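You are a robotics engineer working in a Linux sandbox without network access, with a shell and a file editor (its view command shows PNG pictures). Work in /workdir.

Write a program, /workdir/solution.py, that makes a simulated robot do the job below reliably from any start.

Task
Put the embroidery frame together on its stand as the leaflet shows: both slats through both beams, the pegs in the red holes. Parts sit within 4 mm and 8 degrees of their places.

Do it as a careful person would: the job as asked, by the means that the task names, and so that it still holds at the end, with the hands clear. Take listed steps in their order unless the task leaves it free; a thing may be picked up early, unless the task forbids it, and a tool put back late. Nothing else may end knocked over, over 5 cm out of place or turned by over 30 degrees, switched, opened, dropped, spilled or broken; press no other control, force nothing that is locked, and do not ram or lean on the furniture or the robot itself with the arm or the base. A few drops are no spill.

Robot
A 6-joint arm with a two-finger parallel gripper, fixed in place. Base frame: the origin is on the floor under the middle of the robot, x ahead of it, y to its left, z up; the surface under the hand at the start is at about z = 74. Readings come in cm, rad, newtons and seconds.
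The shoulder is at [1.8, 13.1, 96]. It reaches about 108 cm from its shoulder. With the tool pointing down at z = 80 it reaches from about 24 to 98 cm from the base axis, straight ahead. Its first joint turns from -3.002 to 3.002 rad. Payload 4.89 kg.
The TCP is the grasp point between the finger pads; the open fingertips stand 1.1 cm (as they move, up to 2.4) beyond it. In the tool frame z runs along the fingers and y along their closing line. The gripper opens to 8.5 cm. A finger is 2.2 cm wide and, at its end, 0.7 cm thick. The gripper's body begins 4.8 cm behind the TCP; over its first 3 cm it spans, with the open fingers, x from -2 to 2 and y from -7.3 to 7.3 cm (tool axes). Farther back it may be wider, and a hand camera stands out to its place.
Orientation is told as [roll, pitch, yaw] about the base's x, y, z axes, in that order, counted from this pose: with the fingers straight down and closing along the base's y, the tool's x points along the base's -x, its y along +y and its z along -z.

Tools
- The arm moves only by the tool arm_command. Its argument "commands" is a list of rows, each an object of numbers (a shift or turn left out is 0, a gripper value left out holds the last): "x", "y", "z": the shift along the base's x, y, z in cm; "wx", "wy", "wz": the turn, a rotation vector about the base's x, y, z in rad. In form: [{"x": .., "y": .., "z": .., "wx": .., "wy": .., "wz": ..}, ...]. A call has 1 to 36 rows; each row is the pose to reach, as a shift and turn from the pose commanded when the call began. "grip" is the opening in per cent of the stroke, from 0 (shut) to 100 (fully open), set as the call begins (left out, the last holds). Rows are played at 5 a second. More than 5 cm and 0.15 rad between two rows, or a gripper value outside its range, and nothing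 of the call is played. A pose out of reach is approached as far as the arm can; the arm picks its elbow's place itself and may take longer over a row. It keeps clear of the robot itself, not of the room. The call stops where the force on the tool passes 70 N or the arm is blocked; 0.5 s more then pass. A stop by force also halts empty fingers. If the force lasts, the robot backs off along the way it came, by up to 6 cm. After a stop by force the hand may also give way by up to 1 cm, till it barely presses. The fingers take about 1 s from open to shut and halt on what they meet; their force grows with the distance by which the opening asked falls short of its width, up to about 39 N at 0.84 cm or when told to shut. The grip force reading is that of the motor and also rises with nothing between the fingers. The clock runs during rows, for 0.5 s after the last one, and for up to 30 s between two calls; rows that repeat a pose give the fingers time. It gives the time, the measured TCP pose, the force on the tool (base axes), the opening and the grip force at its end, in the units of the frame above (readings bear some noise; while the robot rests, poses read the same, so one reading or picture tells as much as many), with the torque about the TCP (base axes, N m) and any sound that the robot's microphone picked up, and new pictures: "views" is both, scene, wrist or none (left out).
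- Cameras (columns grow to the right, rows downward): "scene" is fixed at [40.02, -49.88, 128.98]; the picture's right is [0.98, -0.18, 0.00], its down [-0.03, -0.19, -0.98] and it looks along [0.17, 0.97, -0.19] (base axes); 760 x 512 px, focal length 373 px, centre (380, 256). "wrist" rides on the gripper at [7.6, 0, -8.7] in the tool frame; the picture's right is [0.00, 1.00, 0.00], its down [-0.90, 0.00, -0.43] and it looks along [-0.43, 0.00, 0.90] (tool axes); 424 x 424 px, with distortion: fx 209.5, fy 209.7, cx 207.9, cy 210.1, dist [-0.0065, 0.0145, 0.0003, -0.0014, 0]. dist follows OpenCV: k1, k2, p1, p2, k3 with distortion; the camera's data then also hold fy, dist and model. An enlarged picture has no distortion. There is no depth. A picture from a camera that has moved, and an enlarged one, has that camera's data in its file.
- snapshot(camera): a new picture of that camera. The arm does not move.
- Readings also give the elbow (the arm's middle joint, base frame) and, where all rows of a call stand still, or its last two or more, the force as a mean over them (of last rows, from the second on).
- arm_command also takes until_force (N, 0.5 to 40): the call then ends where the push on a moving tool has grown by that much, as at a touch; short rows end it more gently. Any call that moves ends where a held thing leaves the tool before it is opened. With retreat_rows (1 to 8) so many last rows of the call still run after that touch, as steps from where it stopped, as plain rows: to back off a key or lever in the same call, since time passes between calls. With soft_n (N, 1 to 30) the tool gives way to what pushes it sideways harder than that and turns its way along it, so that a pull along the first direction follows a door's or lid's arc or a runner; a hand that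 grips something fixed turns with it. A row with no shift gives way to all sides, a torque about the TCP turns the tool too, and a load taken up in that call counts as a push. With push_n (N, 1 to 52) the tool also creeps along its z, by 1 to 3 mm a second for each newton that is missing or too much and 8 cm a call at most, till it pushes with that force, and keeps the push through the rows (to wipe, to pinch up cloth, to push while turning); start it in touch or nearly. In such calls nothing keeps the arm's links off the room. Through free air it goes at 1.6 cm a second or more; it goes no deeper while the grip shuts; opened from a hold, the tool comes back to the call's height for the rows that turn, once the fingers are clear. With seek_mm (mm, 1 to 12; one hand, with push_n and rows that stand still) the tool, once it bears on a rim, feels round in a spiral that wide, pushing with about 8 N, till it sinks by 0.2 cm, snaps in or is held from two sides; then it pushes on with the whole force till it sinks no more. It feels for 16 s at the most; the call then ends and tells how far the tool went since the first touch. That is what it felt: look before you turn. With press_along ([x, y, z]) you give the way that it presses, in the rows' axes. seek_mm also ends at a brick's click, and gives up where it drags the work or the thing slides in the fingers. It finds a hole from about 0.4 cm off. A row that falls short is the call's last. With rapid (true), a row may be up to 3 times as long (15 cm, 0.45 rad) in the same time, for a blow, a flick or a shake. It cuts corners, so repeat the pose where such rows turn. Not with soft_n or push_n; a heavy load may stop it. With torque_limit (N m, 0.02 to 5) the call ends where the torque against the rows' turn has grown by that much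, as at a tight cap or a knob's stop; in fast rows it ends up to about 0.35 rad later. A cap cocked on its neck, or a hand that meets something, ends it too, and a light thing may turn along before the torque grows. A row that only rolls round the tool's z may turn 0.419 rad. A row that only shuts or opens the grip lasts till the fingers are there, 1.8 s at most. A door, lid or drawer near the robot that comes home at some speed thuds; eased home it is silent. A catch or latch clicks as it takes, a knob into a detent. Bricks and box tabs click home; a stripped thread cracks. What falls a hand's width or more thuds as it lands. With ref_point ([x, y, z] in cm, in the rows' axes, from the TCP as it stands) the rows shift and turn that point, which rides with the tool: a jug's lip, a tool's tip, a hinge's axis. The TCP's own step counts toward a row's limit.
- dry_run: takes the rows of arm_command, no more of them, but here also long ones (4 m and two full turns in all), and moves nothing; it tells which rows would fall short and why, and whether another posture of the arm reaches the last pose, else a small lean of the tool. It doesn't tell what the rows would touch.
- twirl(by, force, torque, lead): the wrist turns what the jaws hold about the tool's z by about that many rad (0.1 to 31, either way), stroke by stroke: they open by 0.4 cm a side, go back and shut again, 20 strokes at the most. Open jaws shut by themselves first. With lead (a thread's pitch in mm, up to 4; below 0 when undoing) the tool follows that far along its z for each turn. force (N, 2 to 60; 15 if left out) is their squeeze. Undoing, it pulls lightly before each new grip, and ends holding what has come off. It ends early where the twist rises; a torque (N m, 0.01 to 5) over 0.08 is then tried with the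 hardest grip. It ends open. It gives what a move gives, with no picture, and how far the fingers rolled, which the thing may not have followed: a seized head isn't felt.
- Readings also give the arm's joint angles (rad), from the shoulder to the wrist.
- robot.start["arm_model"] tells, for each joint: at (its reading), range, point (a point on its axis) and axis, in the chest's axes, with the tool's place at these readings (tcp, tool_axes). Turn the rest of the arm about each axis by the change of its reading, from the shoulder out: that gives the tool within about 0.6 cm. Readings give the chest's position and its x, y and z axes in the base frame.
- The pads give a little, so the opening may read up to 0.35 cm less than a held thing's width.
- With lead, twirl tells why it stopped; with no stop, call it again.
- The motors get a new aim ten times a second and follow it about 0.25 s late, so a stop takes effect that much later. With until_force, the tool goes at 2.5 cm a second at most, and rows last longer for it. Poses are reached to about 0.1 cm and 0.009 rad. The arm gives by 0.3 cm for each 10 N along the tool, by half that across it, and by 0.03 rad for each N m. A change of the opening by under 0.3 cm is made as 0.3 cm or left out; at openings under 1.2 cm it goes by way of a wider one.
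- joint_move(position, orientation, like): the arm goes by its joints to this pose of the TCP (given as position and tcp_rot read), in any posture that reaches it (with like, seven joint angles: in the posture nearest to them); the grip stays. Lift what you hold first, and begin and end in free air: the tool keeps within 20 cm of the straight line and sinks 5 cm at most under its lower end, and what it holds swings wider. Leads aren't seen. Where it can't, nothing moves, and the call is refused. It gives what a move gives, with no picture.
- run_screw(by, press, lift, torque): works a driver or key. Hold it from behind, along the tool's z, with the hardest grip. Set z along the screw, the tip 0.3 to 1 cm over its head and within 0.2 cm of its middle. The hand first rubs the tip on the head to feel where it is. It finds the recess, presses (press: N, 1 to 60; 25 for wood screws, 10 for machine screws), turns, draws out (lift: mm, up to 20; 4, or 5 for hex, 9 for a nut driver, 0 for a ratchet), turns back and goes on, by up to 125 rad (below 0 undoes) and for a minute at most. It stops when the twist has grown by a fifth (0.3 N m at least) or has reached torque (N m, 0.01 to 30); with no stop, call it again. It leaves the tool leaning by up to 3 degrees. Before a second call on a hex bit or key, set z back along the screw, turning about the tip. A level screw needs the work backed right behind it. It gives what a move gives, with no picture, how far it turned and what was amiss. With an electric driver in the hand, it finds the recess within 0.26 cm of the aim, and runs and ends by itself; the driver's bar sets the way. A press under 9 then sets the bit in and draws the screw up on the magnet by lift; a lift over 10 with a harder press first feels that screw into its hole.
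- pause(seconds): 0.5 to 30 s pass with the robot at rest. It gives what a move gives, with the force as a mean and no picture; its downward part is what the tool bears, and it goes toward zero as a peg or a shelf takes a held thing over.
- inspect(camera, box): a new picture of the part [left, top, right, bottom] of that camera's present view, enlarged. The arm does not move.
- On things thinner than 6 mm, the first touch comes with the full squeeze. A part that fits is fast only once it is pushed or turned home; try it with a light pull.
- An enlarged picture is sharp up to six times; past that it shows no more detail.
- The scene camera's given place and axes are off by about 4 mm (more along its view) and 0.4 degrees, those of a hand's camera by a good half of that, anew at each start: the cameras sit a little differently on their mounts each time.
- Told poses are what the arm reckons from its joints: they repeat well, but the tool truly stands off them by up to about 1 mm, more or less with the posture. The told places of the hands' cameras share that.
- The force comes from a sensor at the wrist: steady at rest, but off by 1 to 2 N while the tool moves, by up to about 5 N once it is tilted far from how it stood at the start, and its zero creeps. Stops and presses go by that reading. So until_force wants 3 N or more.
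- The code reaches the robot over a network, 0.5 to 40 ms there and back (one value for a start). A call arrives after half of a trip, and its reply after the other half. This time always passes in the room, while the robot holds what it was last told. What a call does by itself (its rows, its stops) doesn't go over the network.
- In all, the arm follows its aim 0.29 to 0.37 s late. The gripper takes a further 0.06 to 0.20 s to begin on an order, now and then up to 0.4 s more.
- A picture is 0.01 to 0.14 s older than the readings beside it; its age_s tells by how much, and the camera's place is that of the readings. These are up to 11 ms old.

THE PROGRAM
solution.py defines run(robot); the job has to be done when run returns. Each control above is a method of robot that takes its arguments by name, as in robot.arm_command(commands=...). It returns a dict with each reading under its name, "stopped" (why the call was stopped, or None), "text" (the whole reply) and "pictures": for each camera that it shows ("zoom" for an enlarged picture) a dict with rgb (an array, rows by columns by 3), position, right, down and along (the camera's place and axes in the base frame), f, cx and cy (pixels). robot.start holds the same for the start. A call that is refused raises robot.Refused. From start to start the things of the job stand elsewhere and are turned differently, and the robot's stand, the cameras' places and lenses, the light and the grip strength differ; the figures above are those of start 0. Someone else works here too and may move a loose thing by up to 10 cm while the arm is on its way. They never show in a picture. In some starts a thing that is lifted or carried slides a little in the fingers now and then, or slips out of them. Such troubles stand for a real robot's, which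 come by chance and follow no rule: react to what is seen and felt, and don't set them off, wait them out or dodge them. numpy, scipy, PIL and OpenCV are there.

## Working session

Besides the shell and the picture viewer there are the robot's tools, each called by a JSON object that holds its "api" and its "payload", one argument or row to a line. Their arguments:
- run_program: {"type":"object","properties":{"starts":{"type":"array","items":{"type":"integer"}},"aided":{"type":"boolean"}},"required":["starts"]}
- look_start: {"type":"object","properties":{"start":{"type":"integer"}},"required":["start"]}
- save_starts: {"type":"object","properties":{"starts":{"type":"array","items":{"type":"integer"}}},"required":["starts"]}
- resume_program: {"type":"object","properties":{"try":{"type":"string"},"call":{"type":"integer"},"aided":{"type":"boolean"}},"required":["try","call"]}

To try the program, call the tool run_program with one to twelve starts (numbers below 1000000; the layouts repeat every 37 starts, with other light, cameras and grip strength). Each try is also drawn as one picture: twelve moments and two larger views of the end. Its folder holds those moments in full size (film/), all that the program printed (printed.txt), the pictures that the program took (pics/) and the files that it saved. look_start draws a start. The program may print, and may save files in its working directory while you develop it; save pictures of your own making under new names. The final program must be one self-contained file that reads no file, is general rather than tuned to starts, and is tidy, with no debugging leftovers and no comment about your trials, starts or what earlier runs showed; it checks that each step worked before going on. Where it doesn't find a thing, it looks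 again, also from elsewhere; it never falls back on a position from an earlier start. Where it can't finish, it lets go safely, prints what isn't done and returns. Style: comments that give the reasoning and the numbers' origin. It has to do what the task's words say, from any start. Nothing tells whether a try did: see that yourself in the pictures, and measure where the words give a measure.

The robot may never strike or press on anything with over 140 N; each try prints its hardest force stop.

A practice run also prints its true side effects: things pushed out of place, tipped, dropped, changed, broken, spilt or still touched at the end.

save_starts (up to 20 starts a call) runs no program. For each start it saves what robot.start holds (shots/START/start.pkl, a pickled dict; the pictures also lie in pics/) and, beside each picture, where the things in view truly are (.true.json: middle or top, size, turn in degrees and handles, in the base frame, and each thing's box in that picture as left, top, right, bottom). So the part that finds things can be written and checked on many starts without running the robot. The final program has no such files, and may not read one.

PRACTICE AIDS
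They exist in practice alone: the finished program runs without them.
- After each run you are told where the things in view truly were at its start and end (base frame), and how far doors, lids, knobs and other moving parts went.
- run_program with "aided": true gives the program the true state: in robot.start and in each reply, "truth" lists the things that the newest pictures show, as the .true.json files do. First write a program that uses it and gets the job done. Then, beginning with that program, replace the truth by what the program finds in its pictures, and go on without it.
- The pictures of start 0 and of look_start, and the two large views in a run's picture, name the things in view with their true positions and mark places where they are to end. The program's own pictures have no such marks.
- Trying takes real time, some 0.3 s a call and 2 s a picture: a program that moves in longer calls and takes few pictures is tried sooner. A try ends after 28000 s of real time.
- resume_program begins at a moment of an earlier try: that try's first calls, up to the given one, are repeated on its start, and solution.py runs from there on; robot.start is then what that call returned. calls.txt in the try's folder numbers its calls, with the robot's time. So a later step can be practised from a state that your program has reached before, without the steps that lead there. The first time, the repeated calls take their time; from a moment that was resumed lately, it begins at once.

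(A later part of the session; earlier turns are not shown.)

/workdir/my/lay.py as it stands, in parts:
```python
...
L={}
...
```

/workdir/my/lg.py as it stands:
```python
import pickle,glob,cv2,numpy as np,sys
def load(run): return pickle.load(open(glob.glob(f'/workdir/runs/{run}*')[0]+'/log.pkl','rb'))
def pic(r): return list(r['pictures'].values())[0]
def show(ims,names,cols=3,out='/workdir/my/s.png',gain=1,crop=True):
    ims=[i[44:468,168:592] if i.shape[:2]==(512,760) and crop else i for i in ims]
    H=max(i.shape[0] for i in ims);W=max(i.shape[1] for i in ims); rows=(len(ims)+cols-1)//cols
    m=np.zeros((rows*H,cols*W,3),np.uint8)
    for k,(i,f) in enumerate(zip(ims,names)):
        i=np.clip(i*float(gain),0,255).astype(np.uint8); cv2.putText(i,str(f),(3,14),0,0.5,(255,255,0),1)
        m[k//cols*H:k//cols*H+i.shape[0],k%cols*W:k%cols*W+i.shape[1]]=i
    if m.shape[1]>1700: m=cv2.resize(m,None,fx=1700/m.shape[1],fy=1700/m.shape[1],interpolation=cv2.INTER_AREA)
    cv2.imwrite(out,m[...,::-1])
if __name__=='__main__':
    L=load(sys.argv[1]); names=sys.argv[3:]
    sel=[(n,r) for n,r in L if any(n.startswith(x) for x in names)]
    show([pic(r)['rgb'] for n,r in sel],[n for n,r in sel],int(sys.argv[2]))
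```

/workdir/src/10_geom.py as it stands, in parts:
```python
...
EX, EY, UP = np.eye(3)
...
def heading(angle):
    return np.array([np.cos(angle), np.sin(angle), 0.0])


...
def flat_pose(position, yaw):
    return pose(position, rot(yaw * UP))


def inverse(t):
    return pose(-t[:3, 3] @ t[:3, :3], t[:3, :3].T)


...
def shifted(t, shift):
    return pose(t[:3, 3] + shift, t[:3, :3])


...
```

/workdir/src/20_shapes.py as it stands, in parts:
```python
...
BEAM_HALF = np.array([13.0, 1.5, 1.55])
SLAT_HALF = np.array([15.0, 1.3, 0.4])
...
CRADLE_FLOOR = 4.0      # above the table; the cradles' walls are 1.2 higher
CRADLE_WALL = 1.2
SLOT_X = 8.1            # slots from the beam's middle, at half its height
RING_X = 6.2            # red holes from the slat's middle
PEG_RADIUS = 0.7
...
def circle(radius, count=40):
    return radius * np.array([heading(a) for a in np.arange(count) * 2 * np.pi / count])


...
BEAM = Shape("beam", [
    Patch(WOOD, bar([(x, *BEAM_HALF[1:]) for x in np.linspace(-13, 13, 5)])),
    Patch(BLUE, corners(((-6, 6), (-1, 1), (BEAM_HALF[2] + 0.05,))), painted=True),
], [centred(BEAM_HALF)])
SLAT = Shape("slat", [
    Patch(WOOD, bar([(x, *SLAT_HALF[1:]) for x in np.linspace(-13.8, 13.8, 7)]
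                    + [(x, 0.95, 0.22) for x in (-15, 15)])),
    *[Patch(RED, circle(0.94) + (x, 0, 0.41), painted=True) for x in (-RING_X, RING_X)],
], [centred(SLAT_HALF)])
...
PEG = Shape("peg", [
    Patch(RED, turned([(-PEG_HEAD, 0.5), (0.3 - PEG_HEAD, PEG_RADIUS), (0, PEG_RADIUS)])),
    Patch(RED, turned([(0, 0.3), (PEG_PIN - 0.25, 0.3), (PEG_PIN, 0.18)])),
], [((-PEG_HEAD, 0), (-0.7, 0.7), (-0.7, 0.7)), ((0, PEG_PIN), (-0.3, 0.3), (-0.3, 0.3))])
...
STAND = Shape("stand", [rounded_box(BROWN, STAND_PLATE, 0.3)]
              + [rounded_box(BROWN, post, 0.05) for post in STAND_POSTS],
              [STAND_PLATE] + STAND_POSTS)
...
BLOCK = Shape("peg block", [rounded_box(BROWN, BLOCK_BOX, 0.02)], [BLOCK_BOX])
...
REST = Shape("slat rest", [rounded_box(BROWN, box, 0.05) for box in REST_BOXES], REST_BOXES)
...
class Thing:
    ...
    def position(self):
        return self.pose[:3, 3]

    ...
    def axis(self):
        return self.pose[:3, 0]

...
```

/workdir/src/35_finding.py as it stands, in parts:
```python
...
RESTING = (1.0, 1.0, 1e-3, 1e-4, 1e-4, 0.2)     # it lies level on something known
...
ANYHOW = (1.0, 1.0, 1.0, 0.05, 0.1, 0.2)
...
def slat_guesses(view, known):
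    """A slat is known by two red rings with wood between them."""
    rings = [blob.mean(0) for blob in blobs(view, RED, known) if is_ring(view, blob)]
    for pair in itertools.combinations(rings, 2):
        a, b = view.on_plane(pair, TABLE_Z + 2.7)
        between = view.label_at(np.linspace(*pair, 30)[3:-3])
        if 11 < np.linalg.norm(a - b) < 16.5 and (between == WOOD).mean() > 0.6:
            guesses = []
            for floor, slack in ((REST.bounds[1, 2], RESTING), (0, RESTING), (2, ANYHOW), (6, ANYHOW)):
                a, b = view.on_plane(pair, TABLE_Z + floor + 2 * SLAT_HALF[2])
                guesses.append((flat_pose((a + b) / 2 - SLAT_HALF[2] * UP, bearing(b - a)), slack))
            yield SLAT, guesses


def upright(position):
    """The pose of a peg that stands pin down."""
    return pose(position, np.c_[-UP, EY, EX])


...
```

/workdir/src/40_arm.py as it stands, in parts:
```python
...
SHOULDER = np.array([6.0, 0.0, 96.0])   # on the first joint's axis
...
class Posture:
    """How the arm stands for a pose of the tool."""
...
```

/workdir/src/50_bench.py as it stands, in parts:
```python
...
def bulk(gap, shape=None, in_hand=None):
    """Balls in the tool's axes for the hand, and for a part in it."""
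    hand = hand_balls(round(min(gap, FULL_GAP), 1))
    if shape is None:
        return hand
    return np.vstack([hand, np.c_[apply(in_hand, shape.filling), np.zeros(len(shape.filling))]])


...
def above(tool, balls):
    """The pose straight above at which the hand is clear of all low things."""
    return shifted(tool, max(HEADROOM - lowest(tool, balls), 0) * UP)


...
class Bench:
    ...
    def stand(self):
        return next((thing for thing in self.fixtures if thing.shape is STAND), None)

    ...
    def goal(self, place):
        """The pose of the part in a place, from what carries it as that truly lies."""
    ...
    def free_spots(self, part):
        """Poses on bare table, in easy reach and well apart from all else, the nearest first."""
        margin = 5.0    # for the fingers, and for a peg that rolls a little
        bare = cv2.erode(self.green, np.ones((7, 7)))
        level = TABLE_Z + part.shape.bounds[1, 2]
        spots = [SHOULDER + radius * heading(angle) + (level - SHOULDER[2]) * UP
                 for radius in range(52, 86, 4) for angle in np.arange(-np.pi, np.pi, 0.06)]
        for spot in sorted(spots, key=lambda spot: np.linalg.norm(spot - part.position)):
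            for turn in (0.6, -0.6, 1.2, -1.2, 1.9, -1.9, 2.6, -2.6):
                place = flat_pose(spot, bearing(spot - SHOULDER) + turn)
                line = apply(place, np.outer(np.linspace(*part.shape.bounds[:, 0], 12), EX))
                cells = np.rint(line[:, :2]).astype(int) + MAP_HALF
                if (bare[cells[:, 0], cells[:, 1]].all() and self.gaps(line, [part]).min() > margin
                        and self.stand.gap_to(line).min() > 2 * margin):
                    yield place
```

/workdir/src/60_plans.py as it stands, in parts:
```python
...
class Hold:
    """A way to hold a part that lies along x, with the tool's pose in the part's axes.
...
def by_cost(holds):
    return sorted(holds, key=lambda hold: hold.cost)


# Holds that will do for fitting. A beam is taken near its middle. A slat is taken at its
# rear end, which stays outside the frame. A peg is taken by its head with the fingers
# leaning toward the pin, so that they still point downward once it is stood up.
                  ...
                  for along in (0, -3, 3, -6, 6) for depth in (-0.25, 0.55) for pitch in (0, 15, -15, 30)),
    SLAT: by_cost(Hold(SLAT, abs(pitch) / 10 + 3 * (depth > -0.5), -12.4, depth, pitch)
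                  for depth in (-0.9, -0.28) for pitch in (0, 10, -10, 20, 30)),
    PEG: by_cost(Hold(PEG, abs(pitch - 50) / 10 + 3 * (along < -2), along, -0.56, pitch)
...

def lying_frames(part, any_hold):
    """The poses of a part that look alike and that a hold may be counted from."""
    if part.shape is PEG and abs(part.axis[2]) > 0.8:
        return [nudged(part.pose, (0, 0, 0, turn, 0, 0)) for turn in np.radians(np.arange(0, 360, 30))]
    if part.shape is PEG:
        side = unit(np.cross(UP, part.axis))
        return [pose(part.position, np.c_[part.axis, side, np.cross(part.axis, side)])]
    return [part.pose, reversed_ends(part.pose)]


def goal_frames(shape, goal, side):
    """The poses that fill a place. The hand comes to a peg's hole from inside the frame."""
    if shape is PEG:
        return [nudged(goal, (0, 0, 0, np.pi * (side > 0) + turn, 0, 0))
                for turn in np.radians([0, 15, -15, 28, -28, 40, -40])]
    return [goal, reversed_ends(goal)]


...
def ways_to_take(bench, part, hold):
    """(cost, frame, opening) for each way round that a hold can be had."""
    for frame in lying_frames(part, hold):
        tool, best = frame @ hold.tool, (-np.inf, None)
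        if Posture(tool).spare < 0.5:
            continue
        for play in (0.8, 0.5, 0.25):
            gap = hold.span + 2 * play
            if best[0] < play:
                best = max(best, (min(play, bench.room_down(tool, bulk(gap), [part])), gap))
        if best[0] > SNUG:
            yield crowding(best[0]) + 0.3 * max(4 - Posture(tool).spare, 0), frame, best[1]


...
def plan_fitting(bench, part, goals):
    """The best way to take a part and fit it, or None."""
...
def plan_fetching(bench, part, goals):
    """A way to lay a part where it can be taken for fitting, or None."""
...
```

```bash
cd /workdir && cat > my/t4.py <<'E'
from dev import *
import os,time; os.chdir('/workdir')
from lay import L
D=np.radians
def bench_of(s):
    b=Bench(); th=L[s][1]; sl=[]
    for t in th:
        c=np.array(t['centre'],float); y=D(t['yaw']); n=t['name']
        if n=='frame stand': b.fixtures.append(Thing(STAND,flat_pose((*c[:2],74),y+np.pi/2)))
        if n=='peg block': b.fixtures.append(Thing(BLOCK,flat_pose((*c[:2],74),y+np.pi/2)))
        if n=='frame beam': b.loose.append(Thing(BEAM,flat_pose((*c[:2],75.55),y+np.pi/2)))
        if n=='frame slat': b.loose.append(Thing(SLAT,flat_pose(c,y))); sl.append((c,y))
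        if n=='frame peg':
            b.loose.append(Thing(PEG,flat_pose(c+0.7*heading(y+np.pi/2),y+np.pi/2) if t['tilt']>45 else upright(c-0.7*UP)))
    c=(sl[0][0]+sl[1][0])/2; b.fixtures.append(Thing(REST,flat_pose((*c[:2],74),sl[0][1])))
    st=b.stand; x=st.axis*np.sign(st.axis@(st.position-SHOULDER)); 
    own=MAP_CELLS-st.position[:2]; u=own@x[:2]; v=own@np.cross(UP,x)[:2]
    b.green=((u>-18)&(u<40)&(abs(v)<62)).astype(np.uint8); b.fence=ConvexHull(np.vstack([MAP_CELLS[b.green>0],(SHOULDER+circle(50))[:,:2]])).equations
    return b
def hd(p):
    t=p.hold.tool; return 'c%.1f a%.0f z%s g%.1f'%(p.cost,p.hold.along,np.round(t[:3,2],1),p.gap)
for s in map(int,sys.argv[1:]) if sys.argv[1:] else range(37):
    b=bench_of(s); out=[]; t0=time.time()
    for place in PLACES:
        shape,end,side=place; goal=b.goal(place); goals=goal_frames(shape,goal,side)
        c=[p for p in b.loose if p.shape is shape]
        if not c: out.append('none'); continue
        pl=[plan_fitting(b,p,goals) for p in c]; k=int(np.argmin([p.cost if p else 1e9 for p in pl])); part=c[k]; p=pl[k]
        if not p:
            f=plan_fetching(b,part,goals)
            out.append(shape.name[0].upper()+' FETCH '+(hd(f) if f else 'IMPOSSIBLE r%.0f'%np.hypot(*(part.position-SHOULDER)[:2])))
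        else: out.append(shape.name[0]+('%.1f'%p.cost if p.cost<2.5 else '['+hd(p)+']'))
        b.loose.remove(part); part.pose=goal; b.fitted[place]=part
    print(s,'%.0fs'%(time.time()-t0),' | '.join(out),flush=True)
E
cd my && timeout 550 python t4.py
```

```text
0 3s b0.0 | b0.8 | s1.4 | s1.4 | p[c6.4 a-2 z[ 0.6  0.  -0.8] g3.0] | P FETCH c2.5 a-2 z[ 0.  0. -1.] g4.2 | P FETCH c1.4 a-2 z[-0.3  0.  -0.9] g3.0 | P FETCH c2.0 a-2 z[ 0.   0.1 -1. ] g3.0
1 3s b0.0 | b0.0 | s1.4 | s1.4 | p1.1 | p1.1 | p1.2 | p2.0
2 5s b2.3 | b0.0 | s1.4 | S FETCH IMPOSSIBLE r81 | p1.1 | p1.1 | P FETCH c1.2 a-2 z[-0.3  0.  -0.9] g3.0 | P FETCH c0.0 a-2 z[ 0.  0. -1.] g3.0
3 3s b0.0 | b0.0 | s1.4 | s1.4 | p1.1 | p1.3 | P FETCH c0.5 a-0 z[ 0.  0. -1.] g3.0 | P FETCH c2.5 a-2 z[ 0.  0. -1.] g4.2
4 3s b0.8 | b0.2 | s1.4 | s1.4 | p1.1 | P FETCH c0.0 a-2 z[ 0.  0. -1.] g3.0 | P FETCH c0.0 a-2 z[ 0.  0. -1.] g3.0 | P FETCH c2.5 a-2 z[ 0.  0. -1.] g4.2
5 4s b1.0 | b0.0 | s1.4 | s2.5 | p1.1 | p1.1 | P FETCH c0.0 a-2 z[ 0.  0. -1.] g3.0 | P FETCH c1.8 a-0 z[ 0.3  0.  -0.9] g3.0
6 2s b0.0 | b0.8 | s1.4 | s1.4 | p1.1 | p1.1 | p1.8 | P FETCH c0.0 a-2 z[ 0.  0. -1.] g3.0
7 6s b0.0 | b0.8 | S FETCH IMPOSSIBLE r92 | S FETCH IMPOSSIBLE r100 | p1.1 | P FETCH c0.0 a-2 z[ 0.  0. -1.] g3.0 | P FETCH c2.3 a-0 z[ 0.   0.1 -1. ] g3.0 | P FETCH c3.5 a-2 z[ 0.3  0.1 -0.9] g4.2
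8 3s b1.0 | b0.8 | s1.4 | s1.4 | p[c4.2 a-2 z[ 0.7  0.  -0.7] g2.4] | P FETCH c0.2 a-2 z[ 0.  0. -1.] g3.0 | P FETCH c0.0 a-2 z[ 0.  0. -1.] g3.0 | P FETCH c0.9 a-2 z[ 0.  0. -1.] g3.0
9 2s b0.0 | b0.0 | s1.4 | s1.4 | p1.1 | p2.0 | p1.8 | P FETCH c0.8 a-2 z[-0.3  0.  -0.9] g3.0
10 2s b0.0 | b0.0 | s1.4 | s1.4 | p1.1 | p1.1 | P FETCH c0.0 a-2 z[ 0.  0. -1.] g3.0 | P FETCH c0.0 a-2 z[ 0.  0. -1.] g3.0
11 2s b0.0 | b0.0 | s1.4 | s1.4 | p1.1 | p2.0 | P FETCH c0.0 a-2 z[ 0.  0. -1.] g3.0 | P FETCH c0.0 a-2 z[ 0.  0. -1.] g3.0
12 4s b0.0 | b0.0 | s1.4 | s2.1 | p1.1 | p1.1 | P FETCH c8.0 a-0 z[-0.3 -0.3 -0.9] g4.2 | P FETCH c1.2 a-2 z[-0.3  0.  -0.9] g3.0
13 2s b0.0 | b0.0 | s1.4 | s1.4 | p1.1 | P FETCH c1.0 a-0 z[-0.3  0.  -0.9] g3.0 | P FETCH c3.5 a-2 z[ 0.3  0.1 -0.9] g3.0 | none
14 2s b0.0 | b0.0 | s1.4 | s1.4 | p1.1 | P FETCH c0.0 a-2 z[ 0.  0. -1.] g3.0 | P FETCH c0.7 a-0 z[ 0.  0. -1.] g3.0 | P FETCH c0.0 a-2 z[ 0.  0. -1.] g3.0
15 2s b0.0 | b0.0 | s1.4 | s1.4 | p1.1 | p[c2.8 a-2 z[ 0.7  0.  -0.7] g3.0] | p[c6.2 a-2 z[ 0.6  0.  -0.8] g3.0] | P FETCH c2.3 a-2 z[ 0.   0.1 -1. ] g3.0
16 4s b0.0 | b0.0 | s1.4 | s[c3.2 a-12 z[ 0.2  0.  -1. ] g4.2] | p1.6 | P FETCH c4.7 a-0 z[-0.3  0.1 -0.9] g1.9 | none | none
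17 3s b0.0 | b0.0 | s1.4 | s1.4 | p1.1 | p1.1 | P FETCH c3.3 a-2 z[ 0.3 -0.1 -0.9] g4.2 | P FETCH c0.0 a-2 z[ 0.  0. -1.] g3.0
18 3s b0.0 | b0.0 | s1.4 | s1.4 | p1.1 | p1.1 | p[c6.3 a-2 z[ 0.6  0.  -0.8] g3.0] | P FETCH c0.9 a-2 z[-0.3  0.  -0.9] g3.0
19 2s b0.0 | b0.0 | s1.4 | s2.0 | p1.1 | p1.7 | p2.5 | none
20 3s b0.0 | b0.0 | s1.4 | s1.4 | P FETCH c2.5 a-0 z[ 0.   0.1 -1. ] g3.0 | P FETCH c2.5 a-2 z[ 0.  0. -1.] g4.2 | P FETCH c0.6 a-2 z[ 0.  0. -1.] g3.0 | P FETCH c3.3 a-2 z[ 0.3  0.1 -0.9] g4.2
21 3s b0.0 | b0.8 | s1.4 | s1.4 | p1.1 | p1.1 | p2.0 | P FETCH c0.0 a-2 z[ 0.  0. -1.] g3.0
22 3s b0.0 | b0.0 | s1.4 | s1.4 | p1.8 | p1.9 | p1.8 | p[c8.2 a-2 z[ 0.6  0.  -0.8] g1.9]
23 1s b0.0 | b1.4 | s1.4 | s1.4 | p1.1 | P FETCH c0.0 a-2 z[ 0.  0. -1.] g3.0 | P FETCH c0.0 a-2 z[ 0.  0. -1.] g3.0 | none
24 5s b0.0 | b0.0 | s1.4 | s1.5 | p1.1 | P FETCH c1.9 a-2 z[ 0.   0.1 -1. ] g3.0 | P FETCH c1.6 a-0 z[-0.3  0.  -0.9] g3.0 | P FETCH c0.0 a-2 z[ 0.  0. -1.] g3.0
25 6s b0.0 | b0.8 | s1.4 | s1.4 | p1.1 | p1.1 | p1.1 | P FETCH c2.7 a-2 z[ 0.   0.1 -1. ] g2.4
26 3s b0.0 | b0.0 | s1.4 | s1.4 | p1.1 | p1.1 | P FETCH c0.0 a-2 z[ 0.  0. -1.] g3.0 | P FETCH c0.9 a-2 z[-0.3  0.  -0.9] g3.0
27 8s b0.0 | b0.0 | S FETCH IMPOSSIBLE r91 | S FETCH IMPOSSIBLE r99 | p1.1 | p1.1 | p1.5 | P FETCH c0.0 a-2 z[ 0.  0. -1.] g3.0
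28 3s b0.0 | b0.0 | s1.4 | s1.4 | p1.1 | p[c6.1 a-2 z[ 0.6  0.  -0.8] g3.0] | P FETCH c0.2 a-0 z[ 0.  0. -1.] g3.0 | P FETCH c0.0 a-2 z[ 0.  0. -1.] g3.0
29 4s b0.0 | b1.1 | s1.4 | S FETCH IMPOSSIBLE r85 | p1.1 | p[c6.4 a-2 z[ 0.6  0.  -0.8] g3.0] | P FETCH c1.5 a-2 z[-0.3  0.  -0.9] g3.0 | P FETCH c7.5 a-2 z[-0.3 -0.4 -0.9] g4.2
30 4s b1.0 | b0.0 | s1.4 | s1.4 | p1.1 | p1.1 | P FETCH c0.0 a-2 z[ 0.  0. -1.] g3.0 | P FETCH c1.0 a-2 z[-0.3  0.  -0.9] g3.0
31 4s b0.0 | b0.0 | s1.4 | s1.4 | p1.1 | p[c3.9 a-2 z[ 0.7  0.  -0.7] g3.0] | P FETCH c0.0 a-2 z[ 0.  0. -1.] g3.0 | P FETCH c0.0 a-2 z[ 0.  0. -1.] g3.0
32 4s b0.0 | b0.0 | s1.4 | s1.4 | p1.1 | p1.1 | P FETCH c2.7 a-2 z[ 0.  0. -1.] g4.2 | P FETCH c3.4 a-0 z[-0.3 -0.1 -0.9] g3.0
33 3s b0.0 | b0.0 | s1.4 | s1.4 | p1.1 | P FETCH c0.0 a-2 z[ 0.  0. -1.] g3.0 | P FETCH c2.5 a-2 z[ 0.  0. -1.] g4.2 | P FETCH c0.0 a-2 z[ 0.  0. -1.] g3.0
34 3s b0.0 | b0.0 | s1.4 | s[c2.5 a-12 z[-0.2  0.  -1. ] g4.2] | p1.1 | p[c2.8 a-2 z[ 0.7  0.  -0.7] g3.0] | P FETCH c0.0 a-2 z[ 0.  0. -1.] g3.0 | P FETCH c1.6 a-2 z[-0.6  0.  -0.8] g3.0
35 3s b0.0 | b0.0 | s1.4 | s1.4 | p1.1 | p1.1 | P FETCH c3.1 a-2 z[-0.6  0.  -0.8] g3.0 | none
36 6s b0.0 | b0.0 | s1.4 | s1.4 | p2.0 | p[c4.5 a-2 z[ 0.7  0.  -0.7] g3.0] | p[c6.1 a-2 z[ 0.6  0.  -0.8] g3.0] | P FETCH c6.4 a-2 z[-0.3 -0.2 -0.9] g1.9
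```

```bash
cd /workdir/my && cat > t5.py <<'E'
import sys; a=sys.argv[1:]; sys.argv=sys.argv[:1]+['1']
exec(open('t4.py').read().split("for s in map")[0])
for s in range(37):
    b=bench_of(s)
    for p in PLACES[:2]: b.fitted[p]=Thing(BEAM,b.goal(p))
    res=[]
    for pitch in (0,-10,-20,-30):
        h=Hold(SLAT,0,-12.4,-0.9,pitch); r=[]
        for p in PLACES[2:4]:
            r.append(max(min(Posture(above(shifted(g@h.tool,-k*g[:3,0]),bulk(2.6,SLAT,inverse(h.tool)))).spare for k in (0,25.8)) for g in goal_frames(SLAT,b.goal(p),0)))
        res.append(round(min(r),1))
    if res[0]<4: print(s,res, round(np.hypot(*(b.stand.position-SHOULDER)[:2])))
E
python t5.py
```

```text
0 [np.float64(3.1), np.float64(4.8), np.float64(6.5), np.float64(8.0)] 73
2 [np.float64(-2.2), np.float64(-0.6), np.float64(0.9), np.float64(2.3)] 79
5 [np.float64(0.5), np.float64(2.1), np.float64(3.7), np.float64(5.1)] 76
7 [np.float64(-0.7), np.float64(0.6), np.float64(1.7), np.float64(2.7)] 81
12 [np.float64(0.9), np.float64(2.4), np.float64(3.8), np.float64(5.1)] 77
16 [np.float64(2.9), np.float64(4.5), np.float64(5.9), np.float64(7.2)] 75
19 [np.float64(1.2), np.float64(3.0), np.float64(4.7), np.float64(6.2)] 74
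24 [np.float64(2.9), np.float64(4.8), np.float64(6.5), np.float64(7.9)] 73
27 [np.float64(-4.6), np.float64(-2.9), np.float64(-1.3), np.float64(0.1)] 80
29 [np.float64(-4.9), np.float64(-3.2), np.float64(-1.7), np.float64(-0.4)] 81
34 [np.float64(0.4), np.float64(2.1), np.float64(3.6), np.float64(4.9)] 76
```

```bash
cd /workdir && python - <<'E'
s=open('src/60_plans.py').read()
s=s.replace('''    SLAT: by_cost(Hold(SLAT, abs(pitch) / 10 + 3 * (depth > -0.5), -12.4, depth, pitch)
                  for depth in (-0.9, -0.28) for pitch in (0, 10, -10, 20, 30)),''','''    SLAT: by_cost(Hold(SLAT, abs(pitch) / 10 + abs(roll) / 6 + 4 * (depth + 0.9), -12.4, depth, pitch, roll)
                  for depth in (-0.9, -0.6, -0.28) for pitch in (0, 10, -10, 20, -20) for roll in (0, 17, -17)),''')
s=s.replace('''# rear end, which stays outside the frame. A peg''','''# rear end, which stays outside the frame; for more reach, across the diagonal of its
# section (17 degrees), where the squeeze does not twist it. A peg''')
s=s.replace("lying_frames(part, any_hold)","lying_frames(part)").replace("lying_frames(part, hold)","lying_frames(part)")
open('src/60_plans.py','w').write(s)
s=open('src/50_bench.py').read()
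s=s.replace('''        """Poses on bare table, in easy reach and well apart from all else, the nearest first."""
''','''        """Where a part can be laid by: a slat across the beams, else on bare table in easy reach."""
        if part.shape is SLAT and all((BEAM, 0, side) in self.fitted for side in (-1, 1)):
            for x, way in itertools.product((0, -3, 3), (-1, 1)):
                yield self.stand.pose @ flat_pose((x, 0, BEAM_TOP + SLAT_HALF[2]), way * np.pi / 2)
''')
open('src/50_bench.py','w').write(s)
s=open('src/20_shapes.py').read()
s=s.replace("CRADLE_WALL = 1.2\n","CRADLE_WALL = 1.2\nBEAM_TOP = CRADLE_FLOOR + 2 * BEAM_HALF[2]\n")
open('src/20_shapes.py','w').write(s)
s=open('src/35_finding.py').read()
s=s.replace("(0, RESTING), (2, ANYHOW), (6, ANYHOW))","(BEAM_TOP, RESTING), (0, RESTING), (2, ANYHOW), (5, ANYHOW))")
open('src/35_finding.py','w').write(s)
E
cd my && python t4.py 2 5 7 12 16 19 27 29 34 | cut -c1-170
```

```text
2 7s b2.3 | b0.0 | s1.4 | s[c3.6 a-12 z[-0.3  0.  -0.9] g4.2] | p1.1 | p1.1 | P FETCH c1.2 a-2 z[-0.3  0.  -0.9] g3.0 | P FETCH c0.0 a-2 z[ 0.  0. -1.] g3.0
5 6s b1.0 | b0.0 | s1.4 | s2.5 | p1.1 | p1.1 | P FETCH c0.0 a-2 z[ 0.  0. -1.] g3.0 | P FETCH c1.8 a-0 z[ 0.3  0.  -0.9] g3.0
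7 9s b0.0 | b0.8 | s[c3.8 a-12 z[ 0.2 -0.3 -0.9] g4.2] | S FETCH c5.5 a12 z[ 0.   0.5 -0.9] g4.2 | p1.1 | P FETCH c0.0 a-2 z[ 0.  0. -1.] g3.0 | P FETCH c2.3 a-0 z[ 0.   
12 9s b0.0 | b0.0 | s1.4 | s2.1 | p1.1 | p1.1 | P FETCH c8.0 a-0 z[-0.3 -0.3 -0.9] g4.2 | P FETCH c1.2 a-2 z[-0.3  0.  -0.9] g3.0
16 6s b0.0 | b0.0 | s1.4 | s[c3.2 a-12 z[ 0.2  0.  -1. ] g4.2] | p1.6 | P FETCH c4.7 a-0 z[-0.3  0.1 -0.9] g1.9 | none | none
19 3s b0.0 | b0.0 | s1.4 | s2.0 | p1.1 | p1.7 | p2.5 | none
27 6s b0.0 | b0.0 | s[c4.5 a-12 z[ 0.  -0.3 -1. ] g4.2] | S FETCH c5.2 a-12 z[ 0.   0.3 -0.9] g4.2 | p1.1 | p1.1 | p1.5 | P FETCH c0.0 a-2 z[ 0.  0. -1.] g3.0
29 2s b0.0 | b1.1 | s1.4 | s[c4.7 a-12 z[ 0.   0.3 -1. ] g4.2] | p1.1 | p[c6.4 a-2 z[ 0.6  0.  -0.8] g3.0] | P FETCH c1.5 a-2 z[-0.3  0.  -0.9] g3.0 | P FETCH c7.5 a-2 z[
34 2s b0.0 | b0.0 | s1.4 | s[c2.5 a-12 z[-0.2  0.  -1. ] g4.2] | p1.1 | p[c2.8 a-2 z[ 0.7  0.  -0.7] g3.0] | P FETCH c0.0 a-2 z[ 0.  0. -1.] g3.0 | P FETCH c1.6 a-2 z[-0.
```

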